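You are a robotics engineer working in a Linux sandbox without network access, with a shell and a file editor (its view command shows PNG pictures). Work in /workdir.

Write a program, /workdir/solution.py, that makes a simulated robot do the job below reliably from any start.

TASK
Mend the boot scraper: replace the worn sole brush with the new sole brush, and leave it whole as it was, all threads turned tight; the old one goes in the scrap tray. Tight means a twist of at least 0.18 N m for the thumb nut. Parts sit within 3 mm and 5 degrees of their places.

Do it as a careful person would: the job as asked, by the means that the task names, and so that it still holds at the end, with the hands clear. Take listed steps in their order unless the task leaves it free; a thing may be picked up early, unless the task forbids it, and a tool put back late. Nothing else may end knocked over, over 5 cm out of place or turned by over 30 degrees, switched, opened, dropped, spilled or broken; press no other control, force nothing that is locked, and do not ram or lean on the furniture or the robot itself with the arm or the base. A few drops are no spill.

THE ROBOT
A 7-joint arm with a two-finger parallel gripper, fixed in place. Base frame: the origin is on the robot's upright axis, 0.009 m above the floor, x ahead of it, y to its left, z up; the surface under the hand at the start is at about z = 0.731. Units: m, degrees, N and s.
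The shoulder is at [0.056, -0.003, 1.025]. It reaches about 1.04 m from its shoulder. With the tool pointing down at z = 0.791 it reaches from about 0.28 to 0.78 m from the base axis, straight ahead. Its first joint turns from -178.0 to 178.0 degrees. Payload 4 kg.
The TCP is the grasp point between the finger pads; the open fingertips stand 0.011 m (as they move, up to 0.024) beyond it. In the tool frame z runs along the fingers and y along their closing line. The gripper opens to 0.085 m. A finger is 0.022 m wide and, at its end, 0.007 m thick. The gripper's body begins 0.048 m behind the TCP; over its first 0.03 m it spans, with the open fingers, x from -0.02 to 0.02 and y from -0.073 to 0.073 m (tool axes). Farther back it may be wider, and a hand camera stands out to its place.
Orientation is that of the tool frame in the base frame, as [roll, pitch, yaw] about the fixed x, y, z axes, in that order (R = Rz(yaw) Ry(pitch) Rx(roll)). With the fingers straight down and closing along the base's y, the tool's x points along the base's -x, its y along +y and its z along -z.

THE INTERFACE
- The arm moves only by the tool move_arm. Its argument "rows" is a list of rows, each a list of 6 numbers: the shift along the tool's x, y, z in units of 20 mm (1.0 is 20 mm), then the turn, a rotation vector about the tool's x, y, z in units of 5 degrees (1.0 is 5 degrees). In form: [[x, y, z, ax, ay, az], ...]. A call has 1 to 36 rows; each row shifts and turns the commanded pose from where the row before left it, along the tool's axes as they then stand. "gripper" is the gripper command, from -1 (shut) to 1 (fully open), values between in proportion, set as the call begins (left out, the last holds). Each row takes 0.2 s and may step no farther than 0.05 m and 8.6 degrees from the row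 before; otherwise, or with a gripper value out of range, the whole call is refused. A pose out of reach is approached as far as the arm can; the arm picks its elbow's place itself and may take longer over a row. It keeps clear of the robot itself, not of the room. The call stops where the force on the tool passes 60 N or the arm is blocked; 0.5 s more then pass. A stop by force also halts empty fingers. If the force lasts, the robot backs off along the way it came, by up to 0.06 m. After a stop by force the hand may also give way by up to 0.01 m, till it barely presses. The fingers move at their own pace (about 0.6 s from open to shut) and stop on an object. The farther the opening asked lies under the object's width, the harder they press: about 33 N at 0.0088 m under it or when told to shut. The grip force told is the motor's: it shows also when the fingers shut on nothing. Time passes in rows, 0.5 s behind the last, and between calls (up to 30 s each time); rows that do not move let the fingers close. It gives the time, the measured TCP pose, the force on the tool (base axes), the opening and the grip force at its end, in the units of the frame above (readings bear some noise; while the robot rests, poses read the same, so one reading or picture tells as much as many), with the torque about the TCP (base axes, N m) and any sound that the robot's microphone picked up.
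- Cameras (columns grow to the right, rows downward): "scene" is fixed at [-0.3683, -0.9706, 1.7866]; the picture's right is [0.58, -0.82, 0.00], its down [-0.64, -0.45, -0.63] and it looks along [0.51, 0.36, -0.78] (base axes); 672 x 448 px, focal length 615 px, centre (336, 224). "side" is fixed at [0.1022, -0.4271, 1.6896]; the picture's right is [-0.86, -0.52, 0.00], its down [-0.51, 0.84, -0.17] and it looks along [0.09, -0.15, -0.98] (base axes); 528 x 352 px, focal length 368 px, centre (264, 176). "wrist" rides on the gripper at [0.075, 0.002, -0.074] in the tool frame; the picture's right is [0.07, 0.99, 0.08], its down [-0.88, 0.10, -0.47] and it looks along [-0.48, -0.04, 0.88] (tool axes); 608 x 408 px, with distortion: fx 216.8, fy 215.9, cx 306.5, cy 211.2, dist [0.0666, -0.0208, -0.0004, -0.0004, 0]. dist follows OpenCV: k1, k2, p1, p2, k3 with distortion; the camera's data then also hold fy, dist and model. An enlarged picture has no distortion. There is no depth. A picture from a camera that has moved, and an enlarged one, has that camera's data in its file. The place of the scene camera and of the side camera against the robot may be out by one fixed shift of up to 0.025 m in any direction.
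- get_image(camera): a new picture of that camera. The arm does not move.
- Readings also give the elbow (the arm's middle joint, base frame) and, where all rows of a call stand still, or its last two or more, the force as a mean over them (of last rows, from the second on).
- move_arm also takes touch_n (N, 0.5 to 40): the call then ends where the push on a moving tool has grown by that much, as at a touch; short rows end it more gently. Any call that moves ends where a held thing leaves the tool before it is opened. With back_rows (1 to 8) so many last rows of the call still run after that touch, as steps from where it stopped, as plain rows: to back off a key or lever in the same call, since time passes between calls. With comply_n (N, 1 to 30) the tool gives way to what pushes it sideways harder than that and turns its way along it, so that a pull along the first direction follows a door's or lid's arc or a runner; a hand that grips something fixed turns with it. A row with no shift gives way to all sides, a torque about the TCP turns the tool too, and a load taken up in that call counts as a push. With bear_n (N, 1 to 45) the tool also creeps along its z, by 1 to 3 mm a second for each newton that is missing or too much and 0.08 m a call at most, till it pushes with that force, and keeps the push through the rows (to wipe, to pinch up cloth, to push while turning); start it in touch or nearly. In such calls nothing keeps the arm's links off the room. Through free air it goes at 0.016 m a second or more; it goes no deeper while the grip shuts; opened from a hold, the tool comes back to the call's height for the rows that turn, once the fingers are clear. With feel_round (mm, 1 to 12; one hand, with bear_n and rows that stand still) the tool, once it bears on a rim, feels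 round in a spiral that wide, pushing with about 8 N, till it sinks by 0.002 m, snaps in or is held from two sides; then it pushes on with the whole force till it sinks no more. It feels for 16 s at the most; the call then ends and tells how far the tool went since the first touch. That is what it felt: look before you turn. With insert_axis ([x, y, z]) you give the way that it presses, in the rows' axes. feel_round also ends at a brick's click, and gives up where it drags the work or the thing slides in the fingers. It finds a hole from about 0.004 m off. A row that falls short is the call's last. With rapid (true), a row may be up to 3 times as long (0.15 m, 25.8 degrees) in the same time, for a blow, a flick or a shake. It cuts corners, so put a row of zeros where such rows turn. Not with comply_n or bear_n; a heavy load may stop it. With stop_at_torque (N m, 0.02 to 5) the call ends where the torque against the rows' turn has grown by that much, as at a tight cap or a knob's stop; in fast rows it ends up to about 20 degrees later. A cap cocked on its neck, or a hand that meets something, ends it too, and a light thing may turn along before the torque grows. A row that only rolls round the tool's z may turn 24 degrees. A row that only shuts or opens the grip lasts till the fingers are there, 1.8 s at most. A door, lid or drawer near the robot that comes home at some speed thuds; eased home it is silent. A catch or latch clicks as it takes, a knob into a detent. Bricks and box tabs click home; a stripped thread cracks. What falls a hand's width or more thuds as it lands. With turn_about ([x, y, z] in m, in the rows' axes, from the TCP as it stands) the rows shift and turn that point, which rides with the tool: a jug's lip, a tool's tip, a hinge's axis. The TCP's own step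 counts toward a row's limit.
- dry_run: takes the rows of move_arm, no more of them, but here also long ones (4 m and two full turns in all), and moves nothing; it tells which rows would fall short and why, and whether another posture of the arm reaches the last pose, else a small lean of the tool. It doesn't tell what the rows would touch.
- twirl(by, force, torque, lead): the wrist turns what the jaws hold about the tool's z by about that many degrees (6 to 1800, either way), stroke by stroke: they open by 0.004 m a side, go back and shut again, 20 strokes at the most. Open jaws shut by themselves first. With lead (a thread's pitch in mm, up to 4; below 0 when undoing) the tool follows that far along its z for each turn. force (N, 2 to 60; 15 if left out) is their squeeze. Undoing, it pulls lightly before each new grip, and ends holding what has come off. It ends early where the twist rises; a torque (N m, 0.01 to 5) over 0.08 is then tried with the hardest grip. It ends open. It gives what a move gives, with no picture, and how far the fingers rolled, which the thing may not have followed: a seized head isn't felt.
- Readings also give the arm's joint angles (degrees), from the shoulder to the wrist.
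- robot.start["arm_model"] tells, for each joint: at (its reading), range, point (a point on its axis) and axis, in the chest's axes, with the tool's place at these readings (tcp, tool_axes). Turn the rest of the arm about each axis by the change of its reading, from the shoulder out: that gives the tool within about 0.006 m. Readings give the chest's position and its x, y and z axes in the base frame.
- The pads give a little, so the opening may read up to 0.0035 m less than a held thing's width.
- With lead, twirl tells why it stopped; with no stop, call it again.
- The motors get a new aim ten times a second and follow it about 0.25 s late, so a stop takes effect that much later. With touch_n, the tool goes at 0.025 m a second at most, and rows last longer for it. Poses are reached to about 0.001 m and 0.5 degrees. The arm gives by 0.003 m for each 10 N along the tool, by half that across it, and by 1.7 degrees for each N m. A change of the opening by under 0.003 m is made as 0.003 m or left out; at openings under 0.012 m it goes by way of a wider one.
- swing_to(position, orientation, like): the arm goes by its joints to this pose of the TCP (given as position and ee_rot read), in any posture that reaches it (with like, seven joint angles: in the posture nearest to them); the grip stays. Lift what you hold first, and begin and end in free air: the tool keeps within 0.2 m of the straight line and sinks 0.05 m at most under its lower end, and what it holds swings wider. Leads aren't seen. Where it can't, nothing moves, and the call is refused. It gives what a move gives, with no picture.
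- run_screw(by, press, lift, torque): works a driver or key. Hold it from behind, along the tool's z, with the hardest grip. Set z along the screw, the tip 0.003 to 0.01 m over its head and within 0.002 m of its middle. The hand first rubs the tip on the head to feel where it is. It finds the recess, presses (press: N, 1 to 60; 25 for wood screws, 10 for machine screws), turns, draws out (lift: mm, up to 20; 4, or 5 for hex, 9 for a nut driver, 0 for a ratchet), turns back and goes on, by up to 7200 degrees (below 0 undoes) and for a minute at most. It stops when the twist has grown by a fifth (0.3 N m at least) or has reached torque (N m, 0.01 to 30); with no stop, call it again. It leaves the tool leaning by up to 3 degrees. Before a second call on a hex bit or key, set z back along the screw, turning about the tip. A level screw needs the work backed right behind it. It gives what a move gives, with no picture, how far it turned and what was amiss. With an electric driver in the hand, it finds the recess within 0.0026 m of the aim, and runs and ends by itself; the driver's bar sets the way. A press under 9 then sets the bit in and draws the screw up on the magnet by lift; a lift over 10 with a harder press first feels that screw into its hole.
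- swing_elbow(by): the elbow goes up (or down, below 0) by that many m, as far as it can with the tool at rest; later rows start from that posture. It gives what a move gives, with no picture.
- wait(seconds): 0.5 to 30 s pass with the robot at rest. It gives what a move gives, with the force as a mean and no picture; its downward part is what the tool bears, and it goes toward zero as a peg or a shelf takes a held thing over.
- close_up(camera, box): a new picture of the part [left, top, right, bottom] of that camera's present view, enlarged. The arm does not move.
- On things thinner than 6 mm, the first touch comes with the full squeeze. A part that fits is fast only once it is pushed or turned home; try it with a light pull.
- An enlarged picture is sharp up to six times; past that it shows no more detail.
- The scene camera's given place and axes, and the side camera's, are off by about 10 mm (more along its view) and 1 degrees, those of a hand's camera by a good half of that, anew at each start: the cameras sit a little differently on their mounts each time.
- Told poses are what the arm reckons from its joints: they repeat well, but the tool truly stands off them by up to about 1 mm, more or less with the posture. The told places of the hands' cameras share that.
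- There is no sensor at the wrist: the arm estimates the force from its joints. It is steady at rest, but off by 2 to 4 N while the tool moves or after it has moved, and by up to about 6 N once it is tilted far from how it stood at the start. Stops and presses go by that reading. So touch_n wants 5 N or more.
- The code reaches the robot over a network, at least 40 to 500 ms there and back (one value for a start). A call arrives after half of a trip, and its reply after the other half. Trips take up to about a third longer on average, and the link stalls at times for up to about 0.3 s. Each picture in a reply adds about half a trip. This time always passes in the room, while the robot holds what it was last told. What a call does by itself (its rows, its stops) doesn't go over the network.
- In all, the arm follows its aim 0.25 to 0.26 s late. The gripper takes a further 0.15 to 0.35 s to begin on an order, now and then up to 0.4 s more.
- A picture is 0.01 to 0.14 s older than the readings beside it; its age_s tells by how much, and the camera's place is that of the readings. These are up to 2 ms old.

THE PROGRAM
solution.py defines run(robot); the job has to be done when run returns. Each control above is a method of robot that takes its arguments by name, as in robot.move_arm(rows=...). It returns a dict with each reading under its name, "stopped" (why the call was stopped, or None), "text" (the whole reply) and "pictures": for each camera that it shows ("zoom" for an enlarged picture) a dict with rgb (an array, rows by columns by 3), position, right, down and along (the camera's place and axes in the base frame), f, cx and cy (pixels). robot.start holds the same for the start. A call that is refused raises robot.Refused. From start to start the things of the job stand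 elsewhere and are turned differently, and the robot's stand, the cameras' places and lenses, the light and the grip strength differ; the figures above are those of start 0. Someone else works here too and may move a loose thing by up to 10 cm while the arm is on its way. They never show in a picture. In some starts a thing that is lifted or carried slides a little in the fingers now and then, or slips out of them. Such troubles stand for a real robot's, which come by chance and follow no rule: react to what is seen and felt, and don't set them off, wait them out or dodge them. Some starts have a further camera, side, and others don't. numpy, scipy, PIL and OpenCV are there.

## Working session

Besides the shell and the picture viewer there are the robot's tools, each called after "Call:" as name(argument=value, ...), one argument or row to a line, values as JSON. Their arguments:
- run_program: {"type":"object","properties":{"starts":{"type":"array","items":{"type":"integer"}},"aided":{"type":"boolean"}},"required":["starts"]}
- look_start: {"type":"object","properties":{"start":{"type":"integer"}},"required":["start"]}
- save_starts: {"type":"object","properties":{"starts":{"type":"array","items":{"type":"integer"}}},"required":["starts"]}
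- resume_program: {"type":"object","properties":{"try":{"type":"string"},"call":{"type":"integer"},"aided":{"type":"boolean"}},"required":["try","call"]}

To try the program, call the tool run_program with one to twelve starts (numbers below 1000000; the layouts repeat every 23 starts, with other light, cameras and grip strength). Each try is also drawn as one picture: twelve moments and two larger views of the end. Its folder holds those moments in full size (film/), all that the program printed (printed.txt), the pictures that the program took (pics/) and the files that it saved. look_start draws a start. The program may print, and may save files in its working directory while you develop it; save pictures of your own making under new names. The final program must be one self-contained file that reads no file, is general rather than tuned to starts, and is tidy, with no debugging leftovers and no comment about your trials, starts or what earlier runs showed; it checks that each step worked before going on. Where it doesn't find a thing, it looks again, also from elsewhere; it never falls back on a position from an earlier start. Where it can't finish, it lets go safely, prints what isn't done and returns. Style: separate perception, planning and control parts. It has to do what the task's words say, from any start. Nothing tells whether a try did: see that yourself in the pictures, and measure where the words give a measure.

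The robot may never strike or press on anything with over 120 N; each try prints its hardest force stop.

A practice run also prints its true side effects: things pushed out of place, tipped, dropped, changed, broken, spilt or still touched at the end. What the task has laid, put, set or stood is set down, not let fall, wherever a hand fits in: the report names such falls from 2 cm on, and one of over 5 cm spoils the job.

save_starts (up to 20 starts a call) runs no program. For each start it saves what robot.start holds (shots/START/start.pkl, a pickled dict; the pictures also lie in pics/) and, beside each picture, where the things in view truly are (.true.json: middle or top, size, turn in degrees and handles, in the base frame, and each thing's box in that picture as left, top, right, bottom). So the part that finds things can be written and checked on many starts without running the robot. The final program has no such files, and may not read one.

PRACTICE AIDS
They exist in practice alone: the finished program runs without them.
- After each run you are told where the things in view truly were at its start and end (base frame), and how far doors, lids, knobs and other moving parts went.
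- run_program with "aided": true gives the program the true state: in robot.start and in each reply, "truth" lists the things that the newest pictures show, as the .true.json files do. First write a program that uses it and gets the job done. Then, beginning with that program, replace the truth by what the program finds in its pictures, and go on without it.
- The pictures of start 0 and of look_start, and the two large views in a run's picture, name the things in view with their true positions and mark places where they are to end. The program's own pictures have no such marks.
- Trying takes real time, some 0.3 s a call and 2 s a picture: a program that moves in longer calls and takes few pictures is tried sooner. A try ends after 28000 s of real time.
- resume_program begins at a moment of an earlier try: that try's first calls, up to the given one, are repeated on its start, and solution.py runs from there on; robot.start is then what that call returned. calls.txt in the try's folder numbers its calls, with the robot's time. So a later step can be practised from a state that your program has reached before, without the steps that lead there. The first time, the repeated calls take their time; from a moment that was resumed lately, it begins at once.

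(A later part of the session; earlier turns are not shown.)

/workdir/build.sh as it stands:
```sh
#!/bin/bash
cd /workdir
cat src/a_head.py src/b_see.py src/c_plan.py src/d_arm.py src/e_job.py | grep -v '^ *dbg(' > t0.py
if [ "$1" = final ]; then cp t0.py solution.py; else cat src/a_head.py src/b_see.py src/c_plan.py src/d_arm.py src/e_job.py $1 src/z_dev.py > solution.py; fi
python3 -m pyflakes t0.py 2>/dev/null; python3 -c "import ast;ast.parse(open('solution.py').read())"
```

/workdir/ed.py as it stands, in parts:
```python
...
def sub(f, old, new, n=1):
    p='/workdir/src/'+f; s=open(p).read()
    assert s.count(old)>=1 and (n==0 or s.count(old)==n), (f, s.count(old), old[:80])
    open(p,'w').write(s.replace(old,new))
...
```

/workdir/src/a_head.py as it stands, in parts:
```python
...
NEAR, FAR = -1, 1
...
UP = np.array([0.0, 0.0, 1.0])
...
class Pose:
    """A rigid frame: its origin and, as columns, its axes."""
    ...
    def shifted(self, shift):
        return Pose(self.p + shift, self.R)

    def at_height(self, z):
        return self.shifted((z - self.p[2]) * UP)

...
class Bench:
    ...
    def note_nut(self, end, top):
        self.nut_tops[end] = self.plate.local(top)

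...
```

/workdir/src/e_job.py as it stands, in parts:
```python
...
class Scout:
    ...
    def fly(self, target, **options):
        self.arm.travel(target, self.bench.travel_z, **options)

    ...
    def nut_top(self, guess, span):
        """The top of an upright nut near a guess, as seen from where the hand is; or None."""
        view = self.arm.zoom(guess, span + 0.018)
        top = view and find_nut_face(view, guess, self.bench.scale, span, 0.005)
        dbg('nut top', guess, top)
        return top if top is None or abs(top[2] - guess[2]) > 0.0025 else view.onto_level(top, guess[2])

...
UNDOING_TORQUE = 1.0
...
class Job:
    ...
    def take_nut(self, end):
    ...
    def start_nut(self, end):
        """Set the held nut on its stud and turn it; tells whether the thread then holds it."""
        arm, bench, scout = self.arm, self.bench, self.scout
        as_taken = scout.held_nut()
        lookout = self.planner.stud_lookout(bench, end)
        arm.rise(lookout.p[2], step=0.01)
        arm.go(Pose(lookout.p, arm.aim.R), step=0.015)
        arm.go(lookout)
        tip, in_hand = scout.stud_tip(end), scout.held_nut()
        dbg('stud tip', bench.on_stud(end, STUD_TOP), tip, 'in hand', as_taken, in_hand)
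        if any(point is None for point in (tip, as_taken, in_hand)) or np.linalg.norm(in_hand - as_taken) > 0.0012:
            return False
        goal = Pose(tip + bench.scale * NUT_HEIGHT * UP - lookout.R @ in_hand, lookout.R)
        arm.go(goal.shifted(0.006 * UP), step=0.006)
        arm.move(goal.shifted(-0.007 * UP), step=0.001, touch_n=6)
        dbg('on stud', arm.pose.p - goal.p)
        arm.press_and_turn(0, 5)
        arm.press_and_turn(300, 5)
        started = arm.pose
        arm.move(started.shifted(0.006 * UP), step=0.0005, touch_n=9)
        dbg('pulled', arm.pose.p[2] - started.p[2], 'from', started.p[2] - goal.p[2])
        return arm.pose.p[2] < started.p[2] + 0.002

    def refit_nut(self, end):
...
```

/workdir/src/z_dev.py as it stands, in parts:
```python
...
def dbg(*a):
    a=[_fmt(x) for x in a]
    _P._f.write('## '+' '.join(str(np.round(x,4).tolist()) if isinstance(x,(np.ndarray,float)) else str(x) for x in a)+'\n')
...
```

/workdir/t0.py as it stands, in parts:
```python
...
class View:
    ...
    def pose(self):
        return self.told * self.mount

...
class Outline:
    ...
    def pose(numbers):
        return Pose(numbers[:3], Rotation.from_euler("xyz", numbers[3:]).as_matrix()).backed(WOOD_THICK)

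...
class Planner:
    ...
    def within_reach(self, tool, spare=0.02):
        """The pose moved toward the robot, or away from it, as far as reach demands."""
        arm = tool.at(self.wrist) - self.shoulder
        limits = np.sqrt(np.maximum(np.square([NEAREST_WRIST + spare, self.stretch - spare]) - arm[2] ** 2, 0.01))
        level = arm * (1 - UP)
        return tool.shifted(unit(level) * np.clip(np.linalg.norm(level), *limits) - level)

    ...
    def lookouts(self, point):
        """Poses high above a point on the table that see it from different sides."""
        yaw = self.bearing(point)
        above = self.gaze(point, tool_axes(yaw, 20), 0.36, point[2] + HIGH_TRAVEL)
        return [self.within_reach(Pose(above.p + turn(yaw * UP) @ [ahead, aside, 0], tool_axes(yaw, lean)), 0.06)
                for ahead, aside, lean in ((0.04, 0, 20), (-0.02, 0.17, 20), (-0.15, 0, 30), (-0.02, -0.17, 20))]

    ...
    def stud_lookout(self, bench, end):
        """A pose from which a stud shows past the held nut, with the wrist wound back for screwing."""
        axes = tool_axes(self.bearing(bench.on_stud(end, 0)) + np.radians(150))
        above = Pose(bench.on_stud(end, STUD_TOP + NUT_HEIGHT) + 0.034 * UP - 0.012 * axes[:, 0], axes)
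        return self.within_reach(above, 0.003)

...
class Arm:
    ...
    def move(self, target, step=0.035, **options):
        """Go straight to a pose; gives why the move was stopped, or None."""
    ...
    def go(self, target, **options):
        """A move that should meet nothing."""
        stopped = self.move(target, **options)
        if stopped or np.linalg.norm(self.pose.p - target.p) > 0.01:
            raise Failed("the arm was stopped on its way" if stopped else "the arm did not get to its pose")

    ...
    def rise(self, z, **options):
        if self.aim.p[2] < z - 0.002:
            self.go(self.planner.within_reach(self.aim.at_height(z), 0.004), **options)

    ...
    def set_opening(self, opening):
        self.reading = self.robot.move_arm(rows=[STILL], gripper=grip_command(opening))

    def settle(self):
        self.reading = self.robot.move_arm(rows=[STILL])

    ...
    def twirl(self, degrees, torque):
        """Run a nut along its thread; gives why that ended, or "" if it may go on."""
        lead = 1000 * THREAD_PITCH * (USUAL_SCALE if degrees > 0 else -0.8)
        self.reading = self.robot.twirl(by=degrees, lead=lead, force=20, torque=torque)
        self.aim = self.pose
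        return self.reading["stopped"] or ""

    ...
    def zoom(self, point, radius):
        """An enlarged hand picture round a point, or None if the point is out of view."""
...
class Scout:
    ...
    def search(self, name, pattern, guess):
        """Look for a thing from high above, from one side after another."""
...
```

```bash
cd /workdir && sed -n 175,232p runs/023_start1176/trace.txt | sed -e "s/ w[0-9]* / /" -e "s/'//g" -e 's/, /,/g' -e 's/: /:/g' | cut -c1-420; cat runs/023_start1176/printed.txt | head -20; ls runs/023_start1176
```

```text
@@ screw the far thumb nut tight
133 refit_nut/take_nut/draw_scraper_in/check_plate/look_down/fly/travel/rise/send move_arm {rows:2} t532.7 [0.2045,-0.5491,0.8965] [-179.5,-25.0,-30.8] F[-0.8,0.6,0.1] M[-0.26,-0.22,-0.08] w0.0655 g0.0 j[-101,37,-22,93,-11,38,62] 
134 refit_nut/take_nut/draw_scraper_in/check_plate/look_down/fly/travel/send move_arm {rows:8} t535.0 [0.2599,-0.5369,0.928] [-179.8,-20.2,-69.2] F[0.3,1.2,1.3] M[-0.26,0.06,-0.08] w0.0655 g0.0 j[-66,29,6,95,-6,36,6] 
135 refit_nut/take_nut/draw_scraper_in/check_plate/look_down/look_past/look get_image {camera:wrist}
## update_plate P[0.2881,-0.5977,0.7458] r[0.0,0.0,-30.56] 0.0 P[0.2882,-0.5978,0.7458] r[0.0,0.0,-30.59]
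136 refit_nut/take_nut/fly/travel/send move_arm {rows:7,gripper:0.082} t537.4 [0.4053,-0.5843,0.8949] [179.8,0.2,-59.7] F[-0.8,0.8,-0.7] M[-0.22,-0.17,-0.14] w0.0462 g0.1 j[-58,60,6,34,-5,85,2] 
137 refit_nut/take_nut/fly/travel/send move_arm {rows:6} t539.3 [0.4054,-0.5835,0.8167] [-179.8,0.1,-59.3] F[-0.9,0.2,1.4] M[-0.13,-0.08,-0.02] w0.0462 g0.1 j[-58,63,5,43,-5,74,2] 
138 refit_nut/take_nut/check_nut/nut_top/zoom close_up {camera:wrist,box:[257,187,377,268]}
## nut top [0.4055,-0.5839,0.7724] [0.406,-0.5842,0.7728]
139 refit_nut/take_nut/send move_arm {rows:2} t540.6 [0.4056,-0.5838,0.8018] [-179.8,0.1,-59.3] F[-0.9,-0.5,0.7] M[0.04,0.02,0.03] w0.0462 g0.1 j[-58,64,5,43,-5,73,2] 
140 refit_nut/take_nut/creep/send move_arm {rows:7,touch_n:8} t542.7 [0.4058,-0.584,0.7812] [-179.8,0.1,-59.3] F[-0.5,0.0,0.8] M[-0.06,-0.05,0.04] w0.0462 g0.0 j[-58,66,5,44,-5,70,2] 
141 refit_nut/take_nut/check_nut/nut_top/zoom close_up {camera:wrist,box:[253,220,393,314]}
## nut top [0.4058,-0.584,0.7724] [0.4056,-0.5841,0.7727]
142 refit_nut/take_nut/grip/set_opening move_arm {rows:1,gripper:-1.0} t545.0 [0.4058,-0.584,0.7814] [-179.8,0.1,-59.3] F[-0.44,-0.05,0.91] M[-0.06,-0.03,0.05] w0.0266 g37.3 j[-58,66,5,44,-5,70,2] 
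143 refit_nut/take_nut/grip/settle move_arm {rows:1} t545.8 [0.4058,-0.584,0.7814] [-179.8,0.1,-59.3] F[-0.43,-0.05,0.9] M[-0.05,-0.02,0.03] w0.0266 g36.5 j[-58,66,5,44,-5,70,2] 
144 refit_nut/start_nut/held_nut/nut_top/zoom close_up {camera:wrist,box:[269,233,376,304]}
## nut top [0.4058,-0.584,0.7724] [0.4059,-0.5837,0.7726]
145 refit_nut/start_nut/rise/send move_arm {rows:8} t548.6 [0.4062,-0.5839,0.8328] [-179.8,0.1,-59.3] F[-0.1,0.8,-1.2] M[-0.04,0.0,-0.01] w0.0266 g37.0 j[-58,63,6,41,-5,76,2] 
146 refit_nut/start_nut/send move_arm {rows:8} t551.0 [0.3674,-0.6525,0.8322] [-179.8,0.1,-59.3] F[0.0,0.4,-0.3] M[-0.02,0.04,-0.05] w0.0266 g36.6 j[-64,76,6,12,-6,93,6] 
147 refit_nut/start_nut/send move_arm {rows:23} t556.3 [0.3676,-0.6537,0.8319] [-179.9,0.2,85.7] F[-0.5,0.7,0.3] M[-0.24,-0.02,-0.06] w0.0266 g37.0 j[-65,76,-2,12,3,92,150] 
148 refit_nut/start_nut/stud_tip/zoom close_up {camera:wrist,box:[270,180,371,248]}
149 refit_nut/start_nut/held_nut/nut_top/zoom close_up {camera:wrist,box:[269,232,376,305]}
## nut top [0.3676,-0.6537,0.8229] [0.3675,-0.6541,0.824]
## stud tip [0.3714,-0.647,0.7795] [0.3715,-0.6456,0.7795] in hand [-0.0004,-0.0002,0.009] [-0.0014,0.0,0.009]
150 refit_nut/start_nut/send move_arm {rows:6} t558.7 [0.371,-0.6445,0.8141] [-180.0,0.3,85.7] F[-1.1,-0.1,0.1] M[-0.08,-0.1,0.14] w0.0266 g37.1 j[-65,73,-3,22,3,85,149] 
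151 refit_nut/start_nut/send move_arm {rows:16,touch_n:6} t562.4 [0.3712,-0.6446,0.8058] [180.0,-0.3,85.7] F[-0.3,0.3,0.5] M[-0.03,0.04,0.02] w0.0274 g36.6 j[-65,74,-3,21,3,85,150] stopped in row 15:the force on the tool changed by as much as was ask
## on stud [-0.0004,-0.0004,-0.0016]
152 refit_nut/start_nut/press_and_turn/send move_arm {rows:3,bear_n:5} t563.7 [0.3713,-0.6449,0.8058] [179.9,-0.1,85.7] F[-0.85,1.37,3.54] M[-0.01,0.07,0.02] w0.0274 g36.4 j[-65,74,-3,22,3,85,150] 
153 refit_nut/start_nut/press_and_turn/send move_arm {rows:33,bear_n:5,stop_at_torque:0.4} t572.8 [0.3715,-0.647,0.8055] [-179.9,-0.1,145.8] F[-1.8,-0.4,5.9] M[-0.21,-0.2,-0.03] w0.0274 g36.4 j[-60,74,27,21,-26,87,-145] 
154 refit_nut/start_nut/send move_arm {rows:15,touch_n:9} t576.4 [0.3714,-0.6445,0.8063] [179.8,-0.1,145.7] F[-1.3,-0.2,-0.8] M[-0.05,-0.17,0.04] w0.0274 g36.8 j[-60,74,27,22,-26,86,-144] 
## pulled 0.0008 from -0.0019
155 refit_nut/press_and_turn/send move_arm {rows:3,bear_n:2} t577.7 [0.3716,-0.6449,0.8058] [179.8,-0.1,145.7] F[-1.4,0.11,1.14] M[0.01,-0.05,0.11] w0.0274 g37.0 j[-60,74,27,22,-26,86,-144] 
156 refit_nut/twirl twirl {by:1800,lead:1.2,force:20,torque:0.3} t595.6 [0.3715,-0.6451,0.8031] [180.0,0.2,-34.2] F[-0.54,1.04,0.47] M[-0.22,-0.08,0.05] w0.0 g25.7 j[-63,74,8,22,-8,85,32] the grip shut on nothing EXTRA [fingers rolled:0.0,strokes:0]
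157 refit_nut/twirl twirl {by:90,lead:1.2,force:20,torque:0.3} t597.8 [0.3715,-0.6451,0.8031] [180.0,0.2,-34.2] F[-0.58,1.06,0.42] M[-0.26,-0.06,0.05] w0.0 g25.1 j[-63,74,8,22,-8,85,32] the jaws are shut,and hold nothing EXTRA [fingers rolled:0.0,strokes:0]
158 refit_nut/twirl twirl {by:90,lead:1.2,force:20,torque:0.24} t599.9 [0.3715,-0.6451,0.8031] [180.0,0.2,-34.2] F[-0.59,1.05,0.41] M[-0.24,-0.07,0.07] w0.0 g25.6 j[-63,74,8,22,-8,85,32] the jaws are shut,and hold nothing EXTRA [fingers rolled:0.0,strokes:0]
159 refit_nut/release/set_opening move_arm {rows:1,gripper:0.082} t601.4 [0.3715,-0.6451,0.8031] [180.0,0.2,-34.2] F[-0.6,1.06,0.39] M[-0.26,-0.07,0.07] w0.0462 g0.0 j[-63,74,8,22,-8,85,32] 
160 refit_nut/release/send move_arm {rows:6} t603.2 [0.3716,-0.6449,0.843] [180.0,0.1,-34.2] F[-0.2,0.4,-0.3] M[-0.12,-0.01,-0.11] w0.0462 g0.1 j[-63,73,8,16,-8,91,31] 
161 refit_nut/check_nut/nut_top/zoom close_up {camera:wrist,box:[259,179,377,258]}
## nut top [0.3714,-0.647,0.7894] None
162 refit_nut/check_nut/search_nut/fly/travel/rise/send move_arm {rows:2} t605.0 [0.3669,-0.6374,0.8956] [180.0,0.1,-34.2] F[0.1,-0.9,0.1] M[-0.01,-0.08,0.04] w0.0462 g0.1 j[-64,70,8,13,-8,97,31] 
163 refit_nut/check_nut/search_nut/fly/travel/send move_arm {rows:8} t607.3 [0.3539,-0.62,1.0514] [179.9,-19.9,-64.2] F[0.0,1.4,0.5] M[-0.32,0.02,0.01] w0.0462 g0.1 j[-59,39,13,52,-10,69,6] 
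164 refit_nut/check_nut/search_nut/zoom close_up {camera:wrist,box:[178,99,432,269]}
## search nut [0.3714,-0.647,0.7894] [0.4363,-0.6694,0.8034]
Could not screw the far thumb nut tight:the thumb nut was not where it had been left.
165 let_go/settle move_arm {rows:1} t608.5 [0.3538,-0.6201,1.051] [179.9,-19.8,-64.1] F[0.03,1.25,0.62] M[-0.31,0.04,0.02] w0.0462 g0.0 j[-59,39,13,52,-10,69,6] 
166 let_go/release/set_opening move_arm {rows:1,gripper:0.087} t609.4 [0.3538,-0.6201,1.0511] [179.9,-19.8,-64.1] F[0.02,1.26,0.65] M[-0.29,0.04,0.01] w0.0462 g0.0 j[-59,39,13,52,-10,69,6] 
167 let_go/release/send move_arm {rows:6} t611.3 [0.3475,-0.6078,1.0892] [179.9,-19.8,-64.2] F[-0.4,0.6,0.3] M[-0.25,-0.04,-0.1] w0.0462 g0.0 j[-59,37,13,50,-9,74,5] 
@@ screw the far thumb nut tight
168 refit_nut/take_nut/draw_scraper_in/check_plate/look_down/fly/travel/send move_arm {rows:8} t613.5 [0.2594,-0.5367,0.9277] [-179.8,-20.2,-68.9] F[-0.3,0.8,1.2] M[-0.3,0.06,0.09] w0.0462 g0.1 j[-62,29,12,95,-12,37,11] 
169 refit_nut/take_nut/draw_scraper_in/check_plate/look_down/look_past/look get_image {camera:wrist}
## update_plate P[0.2882,-0.5978,0.7458] r[0.0,0.0,-30.59] 0.0 P[0.2884,-0.5976,0.7458] r[0.0,0.0,-30.51]
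170 refit_nut/take_nut/fly/travel/send move_arm {rows:23,gripper:0.082} t619.1 [0.411,-0.6158,0.8954] [179.8,-0.1,149.6] F[-0.6,0.7,0.2] M[-0.13,-0.13,-0.08] w0.0462 g0.0 j[-57,71,38,11,-37,100,-146] 
Could not screw the far thumb nut tight:a pose is out of reach.
171 let_go/settle move_arm {rows:1} t619.9 [0.4112,-0.6158,0.8959] [179.8,-0.1,149.7] F[-0.58,0.66,0.15] M[-0.15,-0.11,-0.08] w0.0462 g0.1 j[-57,71,38,11,-37,100,-146] 
172 let_go/release/set_opening move_arm {rows:1,gripper:0.087} t620.8 [0.4112,-0.6158,0.8958] [179.8,-0.1,149.7] F[-0.56,0.66,0.15] M[-0.15,-0.12,-0.09] w0.0462 g0.0 j[-57,71,38,11,-37,100,-146] 
173 let_go/release/send move_arm {rows:7} t622.9 [0.4059,-0.6059,0.9359] [179.8,-0.1,149.6] F[-0.9,1.1,-1.0] M[-0.19,-0.04,0.01] w0.0462 g0.0 j[-57,68,38,11,-36,103,-146] 
@@ screw the far thumb nut tight
174 refit_nut/take_nut/draw_scraper_in/check_plate/look_down/fly/travel/send move_arm {rows:23} t628.1 [0.2599,-0.5367,0.9286] [179.8,-20.2,-69.0] F[1.0,0.3,1.5] M[-0.25,0.13,-0.18] w0.0462 g0.1 j[-60,29,14,95,-12,37,11] 
Could not screw the far thumb nut tight: the thumb nut was not where it had been left.
Could not screw the far thumb nut tight: a pose is out of reach.
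Could not screw the far thumb nut tight: a pose is out of reach.
Could not screw the far thumb nut tight: a pose is out of reach.
Could not screw the far thumb nut tight: a pose is out of reach.
Could not screw the far thumb nut tight: a pose is out of reach.
Could not screw the far thumb nut tight: a pose is out of reach.
Could not screw the far thumb nut tight: a pose is out of reach.
Not done: screw the far thumb nut tight; screw the near thumb nut tight; leave the scraper where it stood.
wall 682 s, 210 calls
calls.txt
film
film.png
log.pkl
pics
printed.txt
snaps.pkl
solution.py
trace.txt
```

```bash
cd /workdir && cat > pulls.py <<'E'
import re,glob,sys
for d in sorted(glob.glob('runs/02[23]_*'))+sorted(sum([glob.glob('runs/%s_*'%a) for a in sys.argv[1:]],[])):
    L=open(d+'/trace.txt').read().split('\n')
    for i,l in enumerate(L):
        if l.startswith('## pulled'):
            g=lambda s:(re.search(r' t[\d.]+ \[[^,]*, [^,]*, ([\d.]+)\]',s).group(1), re.search(r'F\[[^,]*, [^,]*, ([-\d.]+)\]',s).group(1), re.search(r' w(0[\d.]+) g',s).group(1), (re.search(r'stopped in row (\d+)',s) or [0,'-'])[1])
            j=max(k for k in range(i) if L[k].startswith('## stud tip'))
            v=[list(map(float,x.split(','))) for x in re.findall(r'\[([^\]]*)\]',L[j])]
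            import numpy as np
            tw=[x for x in L[i:i+4] if ' twirl ' in x]
            print(d[5:8],d[-4:], 'tip',np.round(1000*np.subtract(v[1],v[0])[:2],1),'slide',np.round(1000*np.subtract(v[3],v[2]),1), 'w',g(L[j+1])[2],g(L[j+2])[2],g(L[i-2])[2],'on',L[j+3].split(',')[-1], 'turnF',g(L[i-2])[1],g(L[i-2])[3],'pull F',g(L[i-1])[1],'row',g(L[i-1])[3], l[9:], re.search(r'rolled[^,]*',tw[0])[0] if tw else 'NO')
E
python3 pulls.py
```

```text
022 1150 tip [-0.1  0.5] slide [ 0.4 -0.3  0. ] w 0.0269 0.0269 0.0269 on  -0.0009] turnF 5.3 - pull F -7.5 row -  0.0001 from -0.0023 rolled: 750.0'
022 1150 tip [0.8 1. ] slide [0.1 0.2 0. ] w 0.0281 0.0281 0.0281 on  -0.0007] turnF 6.0 - pull F -3.0 row 14  0.0 from -0.0021 rolled: 780.0'
022 1151 tip [0.3 0.8] slide [-0.3 -0.1  0. ] w 0.0261 0.0261 0.0261 on  0.0007] turnF 5.5 - pull F -4.2 row -  0.0 from -0.0021 rolled: 750.0'
022 1151 tip [ 1.4 -0.4] slide [0.  0.1 0. ] w 0.0265 0.0261 0.0261 on  -0.0033] turnF 4.7 - pull F 1.4 row 15  0.0 from -0.0042 rolled: 780.0'
022 1152 tip [0.4 0.2] slide [0.2 0.3 0. ] w 0.0273 0.0273 0.0273 on  -0.0001] turnF 6.2 - pull F -7.1 row -  0.0001 from -0.0014 rolled: 740.0'
022 1152 tip [-0.3  0.6] slide [-0.3 -0.2  0. ] w 0.0279 0.0279 0.0276 on  -0.0002] turnF 4.0 - pull F -0.8 row 14  0.0 from -0.0017 rolled: 780.0'
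022 1154 tip [ 0.2 -0.9] slide [-0.2  0.4  0. ] w 0.0267 0.0267 0.0267 on  -0.0015] turnF 4.3 - pull F -3.0 row -  0.0 from -0.0027 rolled: 910.0'
022 1154 tip [0.5 0.3] slide [-0.1  0.1  0. ] w 0.0264 0.0264 0.0264 on  -0.0023] turnF 5.8 - pull F -1.8 row 15  0.0 from -0.0033 rolled: 770.0'
022 1155 tip [0.1 0.3] slide [0.6 0.1 0. ] w 0.0276 0.0276 0.0276 on  -0.0024] turnF 4.1 - pull F -5.2 row -  0.0 from -0.0036 rolled: 920.0'
022 1155 tip [ 1.1 -0.5] slide [ 0.1 -0.1  0. ] w 0.0285 0.0276 0.0276 on  -0.0015] turnF 4.6 - pull F -1.1 row 15  0.0 from -0.0027 rolled: 780.0'
022 1156 tip [0.4 0.6] slide [-0.7  0.2  0. ] w 0.0281 0.0281 0.0281 on  -0.0011] turnF 5.2 - pull F -3.1 row -  0.0 from -0.002 rolled: 740.0'
022 1156 tip [-0.2  1.1] slide [-0.8  0.5  0. ] w 0.0281 0.0281 0.0281 on  -0.0011] turnF 4.7 - pull F 1.0 row 14  0.0 from -0.0022 rolled: 780.0'
022 1157 tip [ 0.  -0.2] slide [ 0.1 -0.2  0. ] w 0.0279 0.0276 0.0276 on  -0.0026] turnF 4.8 - pull F -6.5 row -  0.0 from -0.004 rolled: 920.0'
022 1157 tip [ 0.1 -0.3] slide [0.1 0.2 0. ] w 0.0279 0.0273 0.0273 on  -0.0041] turnF 4.7 - pull F -5.6 row -  0.0 from -0.0051 rolled: 770.0'
022 1158 tip [-0.4 -0.2] slide [-1.   0.3  0. ] w 0.0285 0.0276 0.0276 on  0.0002] turnF 5.3 - pull F 0.5 row -  0.0019 from 0.0007 rolled: 930.0'
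022 1158 tip [0.6 0.7] slide [0.9 0.4 0. ] w 0.0276 0.0276 0.0276 on  -0.0016] turnF 4.9 - pull F 0.9 row 15  0.0 from -0.0027 rolled: 770.0'
022 1159 tip [1.7 0.6] slide [-0.5 -0.6  0. ] w 0.028 0.028 0.028 on  -0.0017] turnF 4.8 - pull F -0.2 row 14  0.0 from -0.0027 rolled: 740.0'
022 1159 tip [0.7 1.2] slide [-0.7  0.   0. ] w 0.028 0.028 0.028 on  -0.0017] turnF 5.4 - pull F 0.7 row 11  0.0 from -0.0029 rolled: 770.0'
022 1160 tip [0.2 0.3] slide [-0.4  0.4  0. ] w 0.0263 0.0263 0.0263 on  -0.0015] turnF 4.4 - pull F -2.2 row -  0.0 from -0.0026 rolled: 910.0'
022 1160 tip [0.3 0.6] slide [-0.2  0.   0. ] w 0.0263 0.0263 0.0259 on  -0.0016] turnF 4.9 - pull F -2.3 row 15  0.0 from -0.0028 rolled: 750.0'
022 1161 tip [0.5 0.2] slide [0.9 0.3 0. ] w 0.0267 0.0267 0.0267 on  -0.0035] turnF 5.3 - pull F -3.6 row -  0.0001 from -0.0047 rolled: 750.0'
022 1161 tip [2.3 0.8] slide [-0.2 -0.3  0. ] w 0.0265 0.0265 0.0265 on  -0.0026] turnF 3.9 - pull F 1.2 row -  0.005 from -0.0026 NO
022 1161 tip [2.3 0.4] slide [-0.4  0.1  0. ] w 0.0267 0.0267 0.0267 on  -0.0038] turnF 5.9 - pull F 1.5 row 13  0.0 from -0.0048 rolled: 780.0'
023 1162 tip [-0.1  0.1] slide [0.7 0.  0. ] w 0.0276 0.0276 0.0276 on  -0.0005] turnF 4.5 - pull F -3.3 row -  0.0 from -0.0016 rolled: 910.0'
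023 1162 tip [0.5 0.7] slide [ 0.3 -0.5  0. ] w 0.0284 0.0284 0.0284 on  -0.0006] turnF 3.4 - pull F 1.9 row 12  0.0 from -0.0015 rolled: 770.0'
023 1163 tip [-1.7  1.2] slide [-0.3 -0.1  0. ] w 0.0269 0.0265 0.0265 on  -0.0041] turnF 3.7 - pull F 3.0 row 12  0.0 from -0.0046 rolled: 750.0'
023 1163 tip [ 0.2 -0.8] slide [-0.4 -0.4  0. ] w 0.0261 0.0261 0.0261 on  -0.0033] turnF 3.8 - pull F 1.3 row 13  0.0 from -0.0039 rolled: 780.0'
023 1164 tip [0.3 1. ] slide [ 0.1 -0.4  0. ] w 0.0275 0.0275 0.0275 on  -0.0011] turnF 6.1 - pull F -5.8 row -  0.0001 from -0.0024 rolled: 730.0'
023 1164 tip [-0.2  1.3] slide [ 0.1 -0.1  0. ] w 0.0279 0.0279 0.0275 on  -0.0008] turnF 6.4 - pull F -1.4 row 15  0.0 from -0.0021 rolled: 770.0'
023 1165 tip [-0.3  0.2] slide [ 0.3 -0.1  0. ] w 0.0281 0.0281 0.0277 on  -0.0016] turnF 5.1 - pull F -6.2 row -  0.0001 from -0.0028 rolled: 750.0'
023 1165 tip [-0.3  1.1] slide [-0.2  0.   0. ] w 0.0281 0.0281 0.0281 on  -0.0014] turnF 3.5 - pull F -2.3 row 15  0.0001 from -0.0025 rolled: 780.0'
023 1166 tip [-0.3 -0.3] slide [-0.2  0.3  0. ] w 0.0269 0.0269 0.0269 on  -0.0022] turnF 3.9 - pull F 0.7 row -  0.0044 from -0.0021 NO
023 1166 tip [-0.3 -0.7] slide [0.6 0.  0. ] w 0.0272 0.0269 0.0269 on  -0.003] turnF 3.9 - pull F -4.9 row -  0.0001 from -0.0042 rolled: 910.0'
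023 1166 tip [-0.2 -0.2] slide [-0.1  0.   0. ] w 0.0269 0.0269 0.0269 on  -0.0019] turnF 5.1 - pull F 1.8 row 12  0.0 from -0.005 rolled: 760.0'
023 1167 tip [-0.2  0.8] slide [-0.1 -0.3  0. ] w 0.0272 0.0272 0.0272 on  -0.0016] turnF 4.2 - pull F -3.0 row -  0.0 from -0.0029 rolled: 920.0'
023 1167 tip [0.2 0. ] slide [-0.1 -0.7  0. ] w 0.0279 0.0276 0.0272 on  -0.0013] turnF 2.9 - pull F -1.1 row 13  0.0 from -0.0024 rolled: 770.0'
023 1168 tip [0.  0.6] slide [ 0.  -0.1  0. ] w 0.026 0.026 0.026 on  -0.0006] turnF 4.7 - pull F -7.2 row -  0.0001 from -0.0017 rolled: 910.0'
023 1168 tip [0.3 0.4] slide [0.5 0.2 0. ] w 0.026 0.026 0.026 on  -0.0012] turnF 3.6 - pull F -6.0 row -  0.0 from -0.0025 rolled: 760.0'
023 1169 tip [-0.3  0.9] slide [-0.8  0.1  0. ] w 0.0266 0.0263 0.0263 on  0.0012] turnF 5.0 - pull F -3.1 row -  0.0 from -0.0029 rolled: 730.0'
023 1169 tip [1.2 0.8] slide [0.2 0.5 0. ] w 0.0274 0.0274 0.0274 on  -0.0005] turnF 4.6 - pull F 0.2 row 12  0.0 from -0.0014 rolled: 770.0'
023 1170 tip [-0.6  0. ] slide [-0.3  0.2  0. ] w 0.0268 0.0268 0.0268 on  -0.0031] turnF 5.5 - pull F -4.8 row -  0.0 from -0.0042 rolled: 750.0'
023 1170 tip [-1.1 -0.1] slide [ 0.3 -0.3  0. ] w 0.0265 0.0265 0.0265 on  -0.0035] turnF 4.4 - pull F -9.0 row -  0.0001 from -0.0045 rolled: 770.0'
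023 1171 tip [-1.  -0.5] slide [-0.7  0.   0. ] w 0.0289 0.0289 0.0289 on  -0.0033] turnF 1.2 20 pull F -1.7 row 11  0.0 from -0.004 rolled: 880.0'
023 1171 tip [-1. -1.] slide [-0.7  0.   0. ] w 0.0284 0.0284 0.0281 on  -0.0034] turnF 4.4 - pull F -0.5 row 14  0.0001 from -0.0044 rolled: 770.0'
023 1172 tip [0.5 0.7] slide [0.1 0.1 0. ] w 0.0281 0.0281 0.0281 on  -0.0008] turnF 4.0 - pull F -3.8 row -  0.0 from -0.0018 rolled: 750.0'
023 1172 tip [-0.7  0.7] slide [ 0.3 -0.1  0. ] w 0.0281 0.0281 0.0281 on  0.0004] turnF 5.0 - pull F -8.0 row -  0.0 from -0.0007 rolled: 780.0'
023 1176 tip [0.1 1.4] slide [-1.   0.2  0. ] w 0.0266 0.0274 0.0274 on  -0.0016] turnF 5.9 - pull F -0.8 row -  0.0008 from -0.0019 rolled: 0.0'
```

```bash
cd /workdir && cp -r src old/src_v4 && cat ed.py off.py mont.py x_drop.py; python3 - <<'E'
from ed import *
sub('src/e_job.py','''        arm.move(started.shifted(0.006 * UP), step=0.0005, touch_n=9)
        dbg('pulled', arm.pose.p[2] - started.p[2], 'from', started.p[2] - goal.p[2])
        return arm.pose.p[2] < started.p[2] + 0.002
''','''        held_back = arm.move(started.shifted(0.013 * UP), step=0.0005, touch_n=11)
        dbg('pulled', arm.pose.p[2] - started.p[2], 'from', started.p[2] - goal.p[2])
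        return bool(held_back) and arm.pose.p[2] < started.p[2] + 0.0006
''')
E
```

```text
import re
def sub(f, old, new, n=1):
    p='/workdir/src/'+f; s=open(p).read()
    assert s.count(old)>=1 and (n==0 or s.count(old)==n), (f, s.count(old), old[:80])
    open(p,'w').write(s.replace(old,new))
def swap(f, name, new):
    """replace a top-level function or a method (by name) with new text ('' deletes)"""
    p='/workdir/src/'+f; s=open(p).read()
    ms=list(re.finditer(r'^( *)def %s\('%re.escape(name), s, re.M)); assert len(ms)==1,(name,len(ms)); m=ms[0]
    ind=len(m[1]); e=re.compile(r'\n\n+(?= {0,%d}\S)|\n*\Z'%ind).search(s,m.end())
    open(p,'w').write(s[:m.start()]+new.strip('\n')+s[e.start():] if new else s[:m.start()]+s[e.end():])
# offline helpers on dev logs
from t0 import *; import data,re,mont,glob
class Run:
    def __init__(s,d):
        s.d=d=d if d.startswith('runs') else 'runs/'+d; s.L=data.log(d); t=open(d+'/trace.txt').read()
        m=re.findall(r'## calib P(\[.*?\]) r(\[.*?\])',t)[-1]; s.mount=Pose(np.array(eval(m[0])),Rotation.from_euler('xyz',eval(m[1]),degrees=True).as_matrix())
        m=re.findall(r'## plate P(\[.*?\]) r(\[.*?\]) ([0-9.]+)',t)[-1]; s.scale=float(m[2]); s.plate=Pose.level(*eval(m[0]),np.radians(eval(m[1])[2]))
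    def reading(s,i):
        while 'position' not in s.L[i][2]: i-=1
        return s.L[i][2]
    def tool(s,i): return read_pose(s.reading(i))
    def view(s,i):
        v=View(data.pic(s.L[i]),s.mount)
        for part in finger_parts(s.reading(i)['grip_width']) if s.L[i][0]=='get_image' else []: v.hide(s.tool(i).at(part))
        return v
    def find(s,key): return [i for i,e in enumerate(s.L) if re.search(key,e[3]) and e[2].get('pictures')]
def draw(v,pts=(),txt='',gamma=1.0):
    im=(255*(v.rgb[...,::-1]/255.)**gamma).astype(np.uint8).copy()
    e=cv2.Canny((v.clear*255).astype(np.uint8),50,100); im[e>0]=(255,0,255)
    for k,P in enumerate(pts):
        for q in v.project(P): cv2.circle(im,(int(q[0]*16),int(q[1]*16)),14,[(0,255,255),(0,0,255),(255,255,0)][k%3],-1,cv2.LINE_AA,4)
    cv2.putText(im,txt,(4,16),0,0.55,(0,255,255),1); return im
def wire(im,v,brush,scale,col=(0,255,255)):
    for part,c in zip(BRUSH_CORNERS,(col,(255,255,0))):
        P=v.project(brush.at(scale*part))
        for a in range(8):
            for k in (1,2,4):
                if not a&k: cv2.line(im,tuple((P[a]*16).astype(int).tolist()),tuple((P[a|k]*16).astype(int).tolist()),c,1,cv2.LINE_AA,4)
    return im
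def parseP(s):
    return [Pose(np.array(eval(a)),Rotation.from_euler('xyz',eval(b),degrees=True).as_matrix()) for a,b in re.findall(r'P(\[.*?\]) r(\[.*?\])',s)]
def fmt(x): return 'P%s r%s' % (np.round(x.p,4).tolist(), np.round(Rotation.from_matrix(x.R).as_euler('xyz',degrees=True),1).tolist())
import sys, cv2, numpy as np
def mont(ims, cols, out, w=None):
    H=max(i.shape[0] for i in ims); W=max(i.shape[1] for i in ims)
    rows=(len(ims)+cols-1)//cols
    M=np.zeros((rows*H,cols*W,3),np.uint8)
    for k,i in enumerate(ims):
        M[k//cols*H:k//cols*H+i.shape[0],k%cols*W:k%cols*W+i.shape[1]]=i
    if w: M=cv2.resize(M,(w,int(M.shape[0]*w/M.shape[1])),interpolation=cv2.INTER_AREA)
    cv2.imwrite(out,M)
if __name__=='__main__':
    out=sys.argv[1]; cols=int(sys.argv[2]); ims=[]
    for f in sys.argv[3:]:
        i=cv2.imread(f); cv2.putText(i,f[-32:],(4,14),0,0.5,(0,255,255),1); ims.append(i)
    mont(ims,cols,out)

_all=Job.steps
Job.steps=lambda s:_all(s)[:5]
_D={}
def _HOOK(r,name,kw,where):
    if name!='move_arm' or not ('move_brush' in where or 'set_down/touch_down' in where): return None
    key=where.split('/')[0]
    if key not in _D: _D[key]=int(np.random.default_rng([SEED,len(key),int(abs(r.start['position'][0])*1e4)]).integers(12,58))
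    if _D[key]<=0: return None
    n=_D[key]; _D[key]-=len(kw['rows'])
    if _D[key]>0: return None
    a=r.move_arm(**dict(kw,rows=kw['rows'][:n])); print('TEST DROP',where[-40:],n,len(kw['rows']))
    r.move_arm(rows=[STILL],gripper=grip_command(a['grip_width']+.012))
    return r.move_arm(rows=[STILL],gripper=-1.0)
SEED=1Traceback (most recent call last):
  File "<stdin>", line 2, in <module>
  File "/workdir/ed.py", line 3, in sub
    p='/workdir/src/'+f; s=open(p).read()
                           ~~~~^^^
FileNotFoundError: [Errno 2] No such file or directory: '/workdir/src/src/e_job.py'
```

```bash
cd /workdir && python3 - <<'E'
from ed import *
sub('e_job.py','''        arm.move(started.shifted(0.006 * UP), step=0.0005, touch_n=9)
        dbg('pulled', arm.pose.p[2] - started.p[2], 'from', started.p[2] - goal.p[2])
        return arm.pose.p[2] < started.p[2] + 0.002
''','''        held_back = arm.move(started.shifted(0.013 * UP), step=0.0005, touch_n=11)
        dbg('pulled', arm.pose.p[2] - started.p[2], 'from', started.p[2] - goal.p[2])
        return bool(held_back) and arm.pose.p[2] < started.p[2] + 0.0006
''')
E
cat > x_nutdata.py <<'E'


def _drop(s,end):
    arm,bench,pl=s.arm,s.bench,s.planner
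    rng=np.random.default_rng([end+2,int(abs(bench.plate.p[0])*1e4)])
    s.take_nut(end)
    any(arm.twirl(-720, UNDOING_TORQUE) and arm.holding for _ in range(8))
    look=pl.stud_lookout(bench,end)
    arm.rise(look.p[2],step=0.004)
    a=rng.uniform(0,6.28); r=rng.uniform(0.006,0.035)
    arm.go(pl.within_reach(Pose(arm.aim.p+r*np.array([np.cos(a),np.sin(a),0]),arm.aim.R),0.004))
    dbg('DROP',end,arm.pose,r)
    bench.note_nut(end,arm.pose.at_height(bench.table_z+0.02).p)
    arm.set_opening(0.04); arm.settle()
    last=bench.nut_top(end); tr=None
    for pose in pl.lookouts(last):
        s.scout.fly(pose,gripper=1.0)
        arm.zoom(last,0.13)
        tr=_P._log[-1][2].get('truth'); tr=tr['things'] if isinstance(tr,dict) else tr
        ns=[x for x in tr if x['name']=='thumb nut']
        dbg('truth',ns)
        ns=[np.array(x['centre']) for x in ns if 'centre' in x]
        if ns: arm.zoom(min(ns,key=lambda c:np.linalg.norm(c-last)),0.04)
Job.steps=lambda s:[("find the things", s.scout.survey),("drop far",partial(_drop,s,FAR)),("drop near",partial(_drop,s,NEAR))]
TRIES=2
E
./build.sh x_nutdata.py
```

```text
(no output)
```

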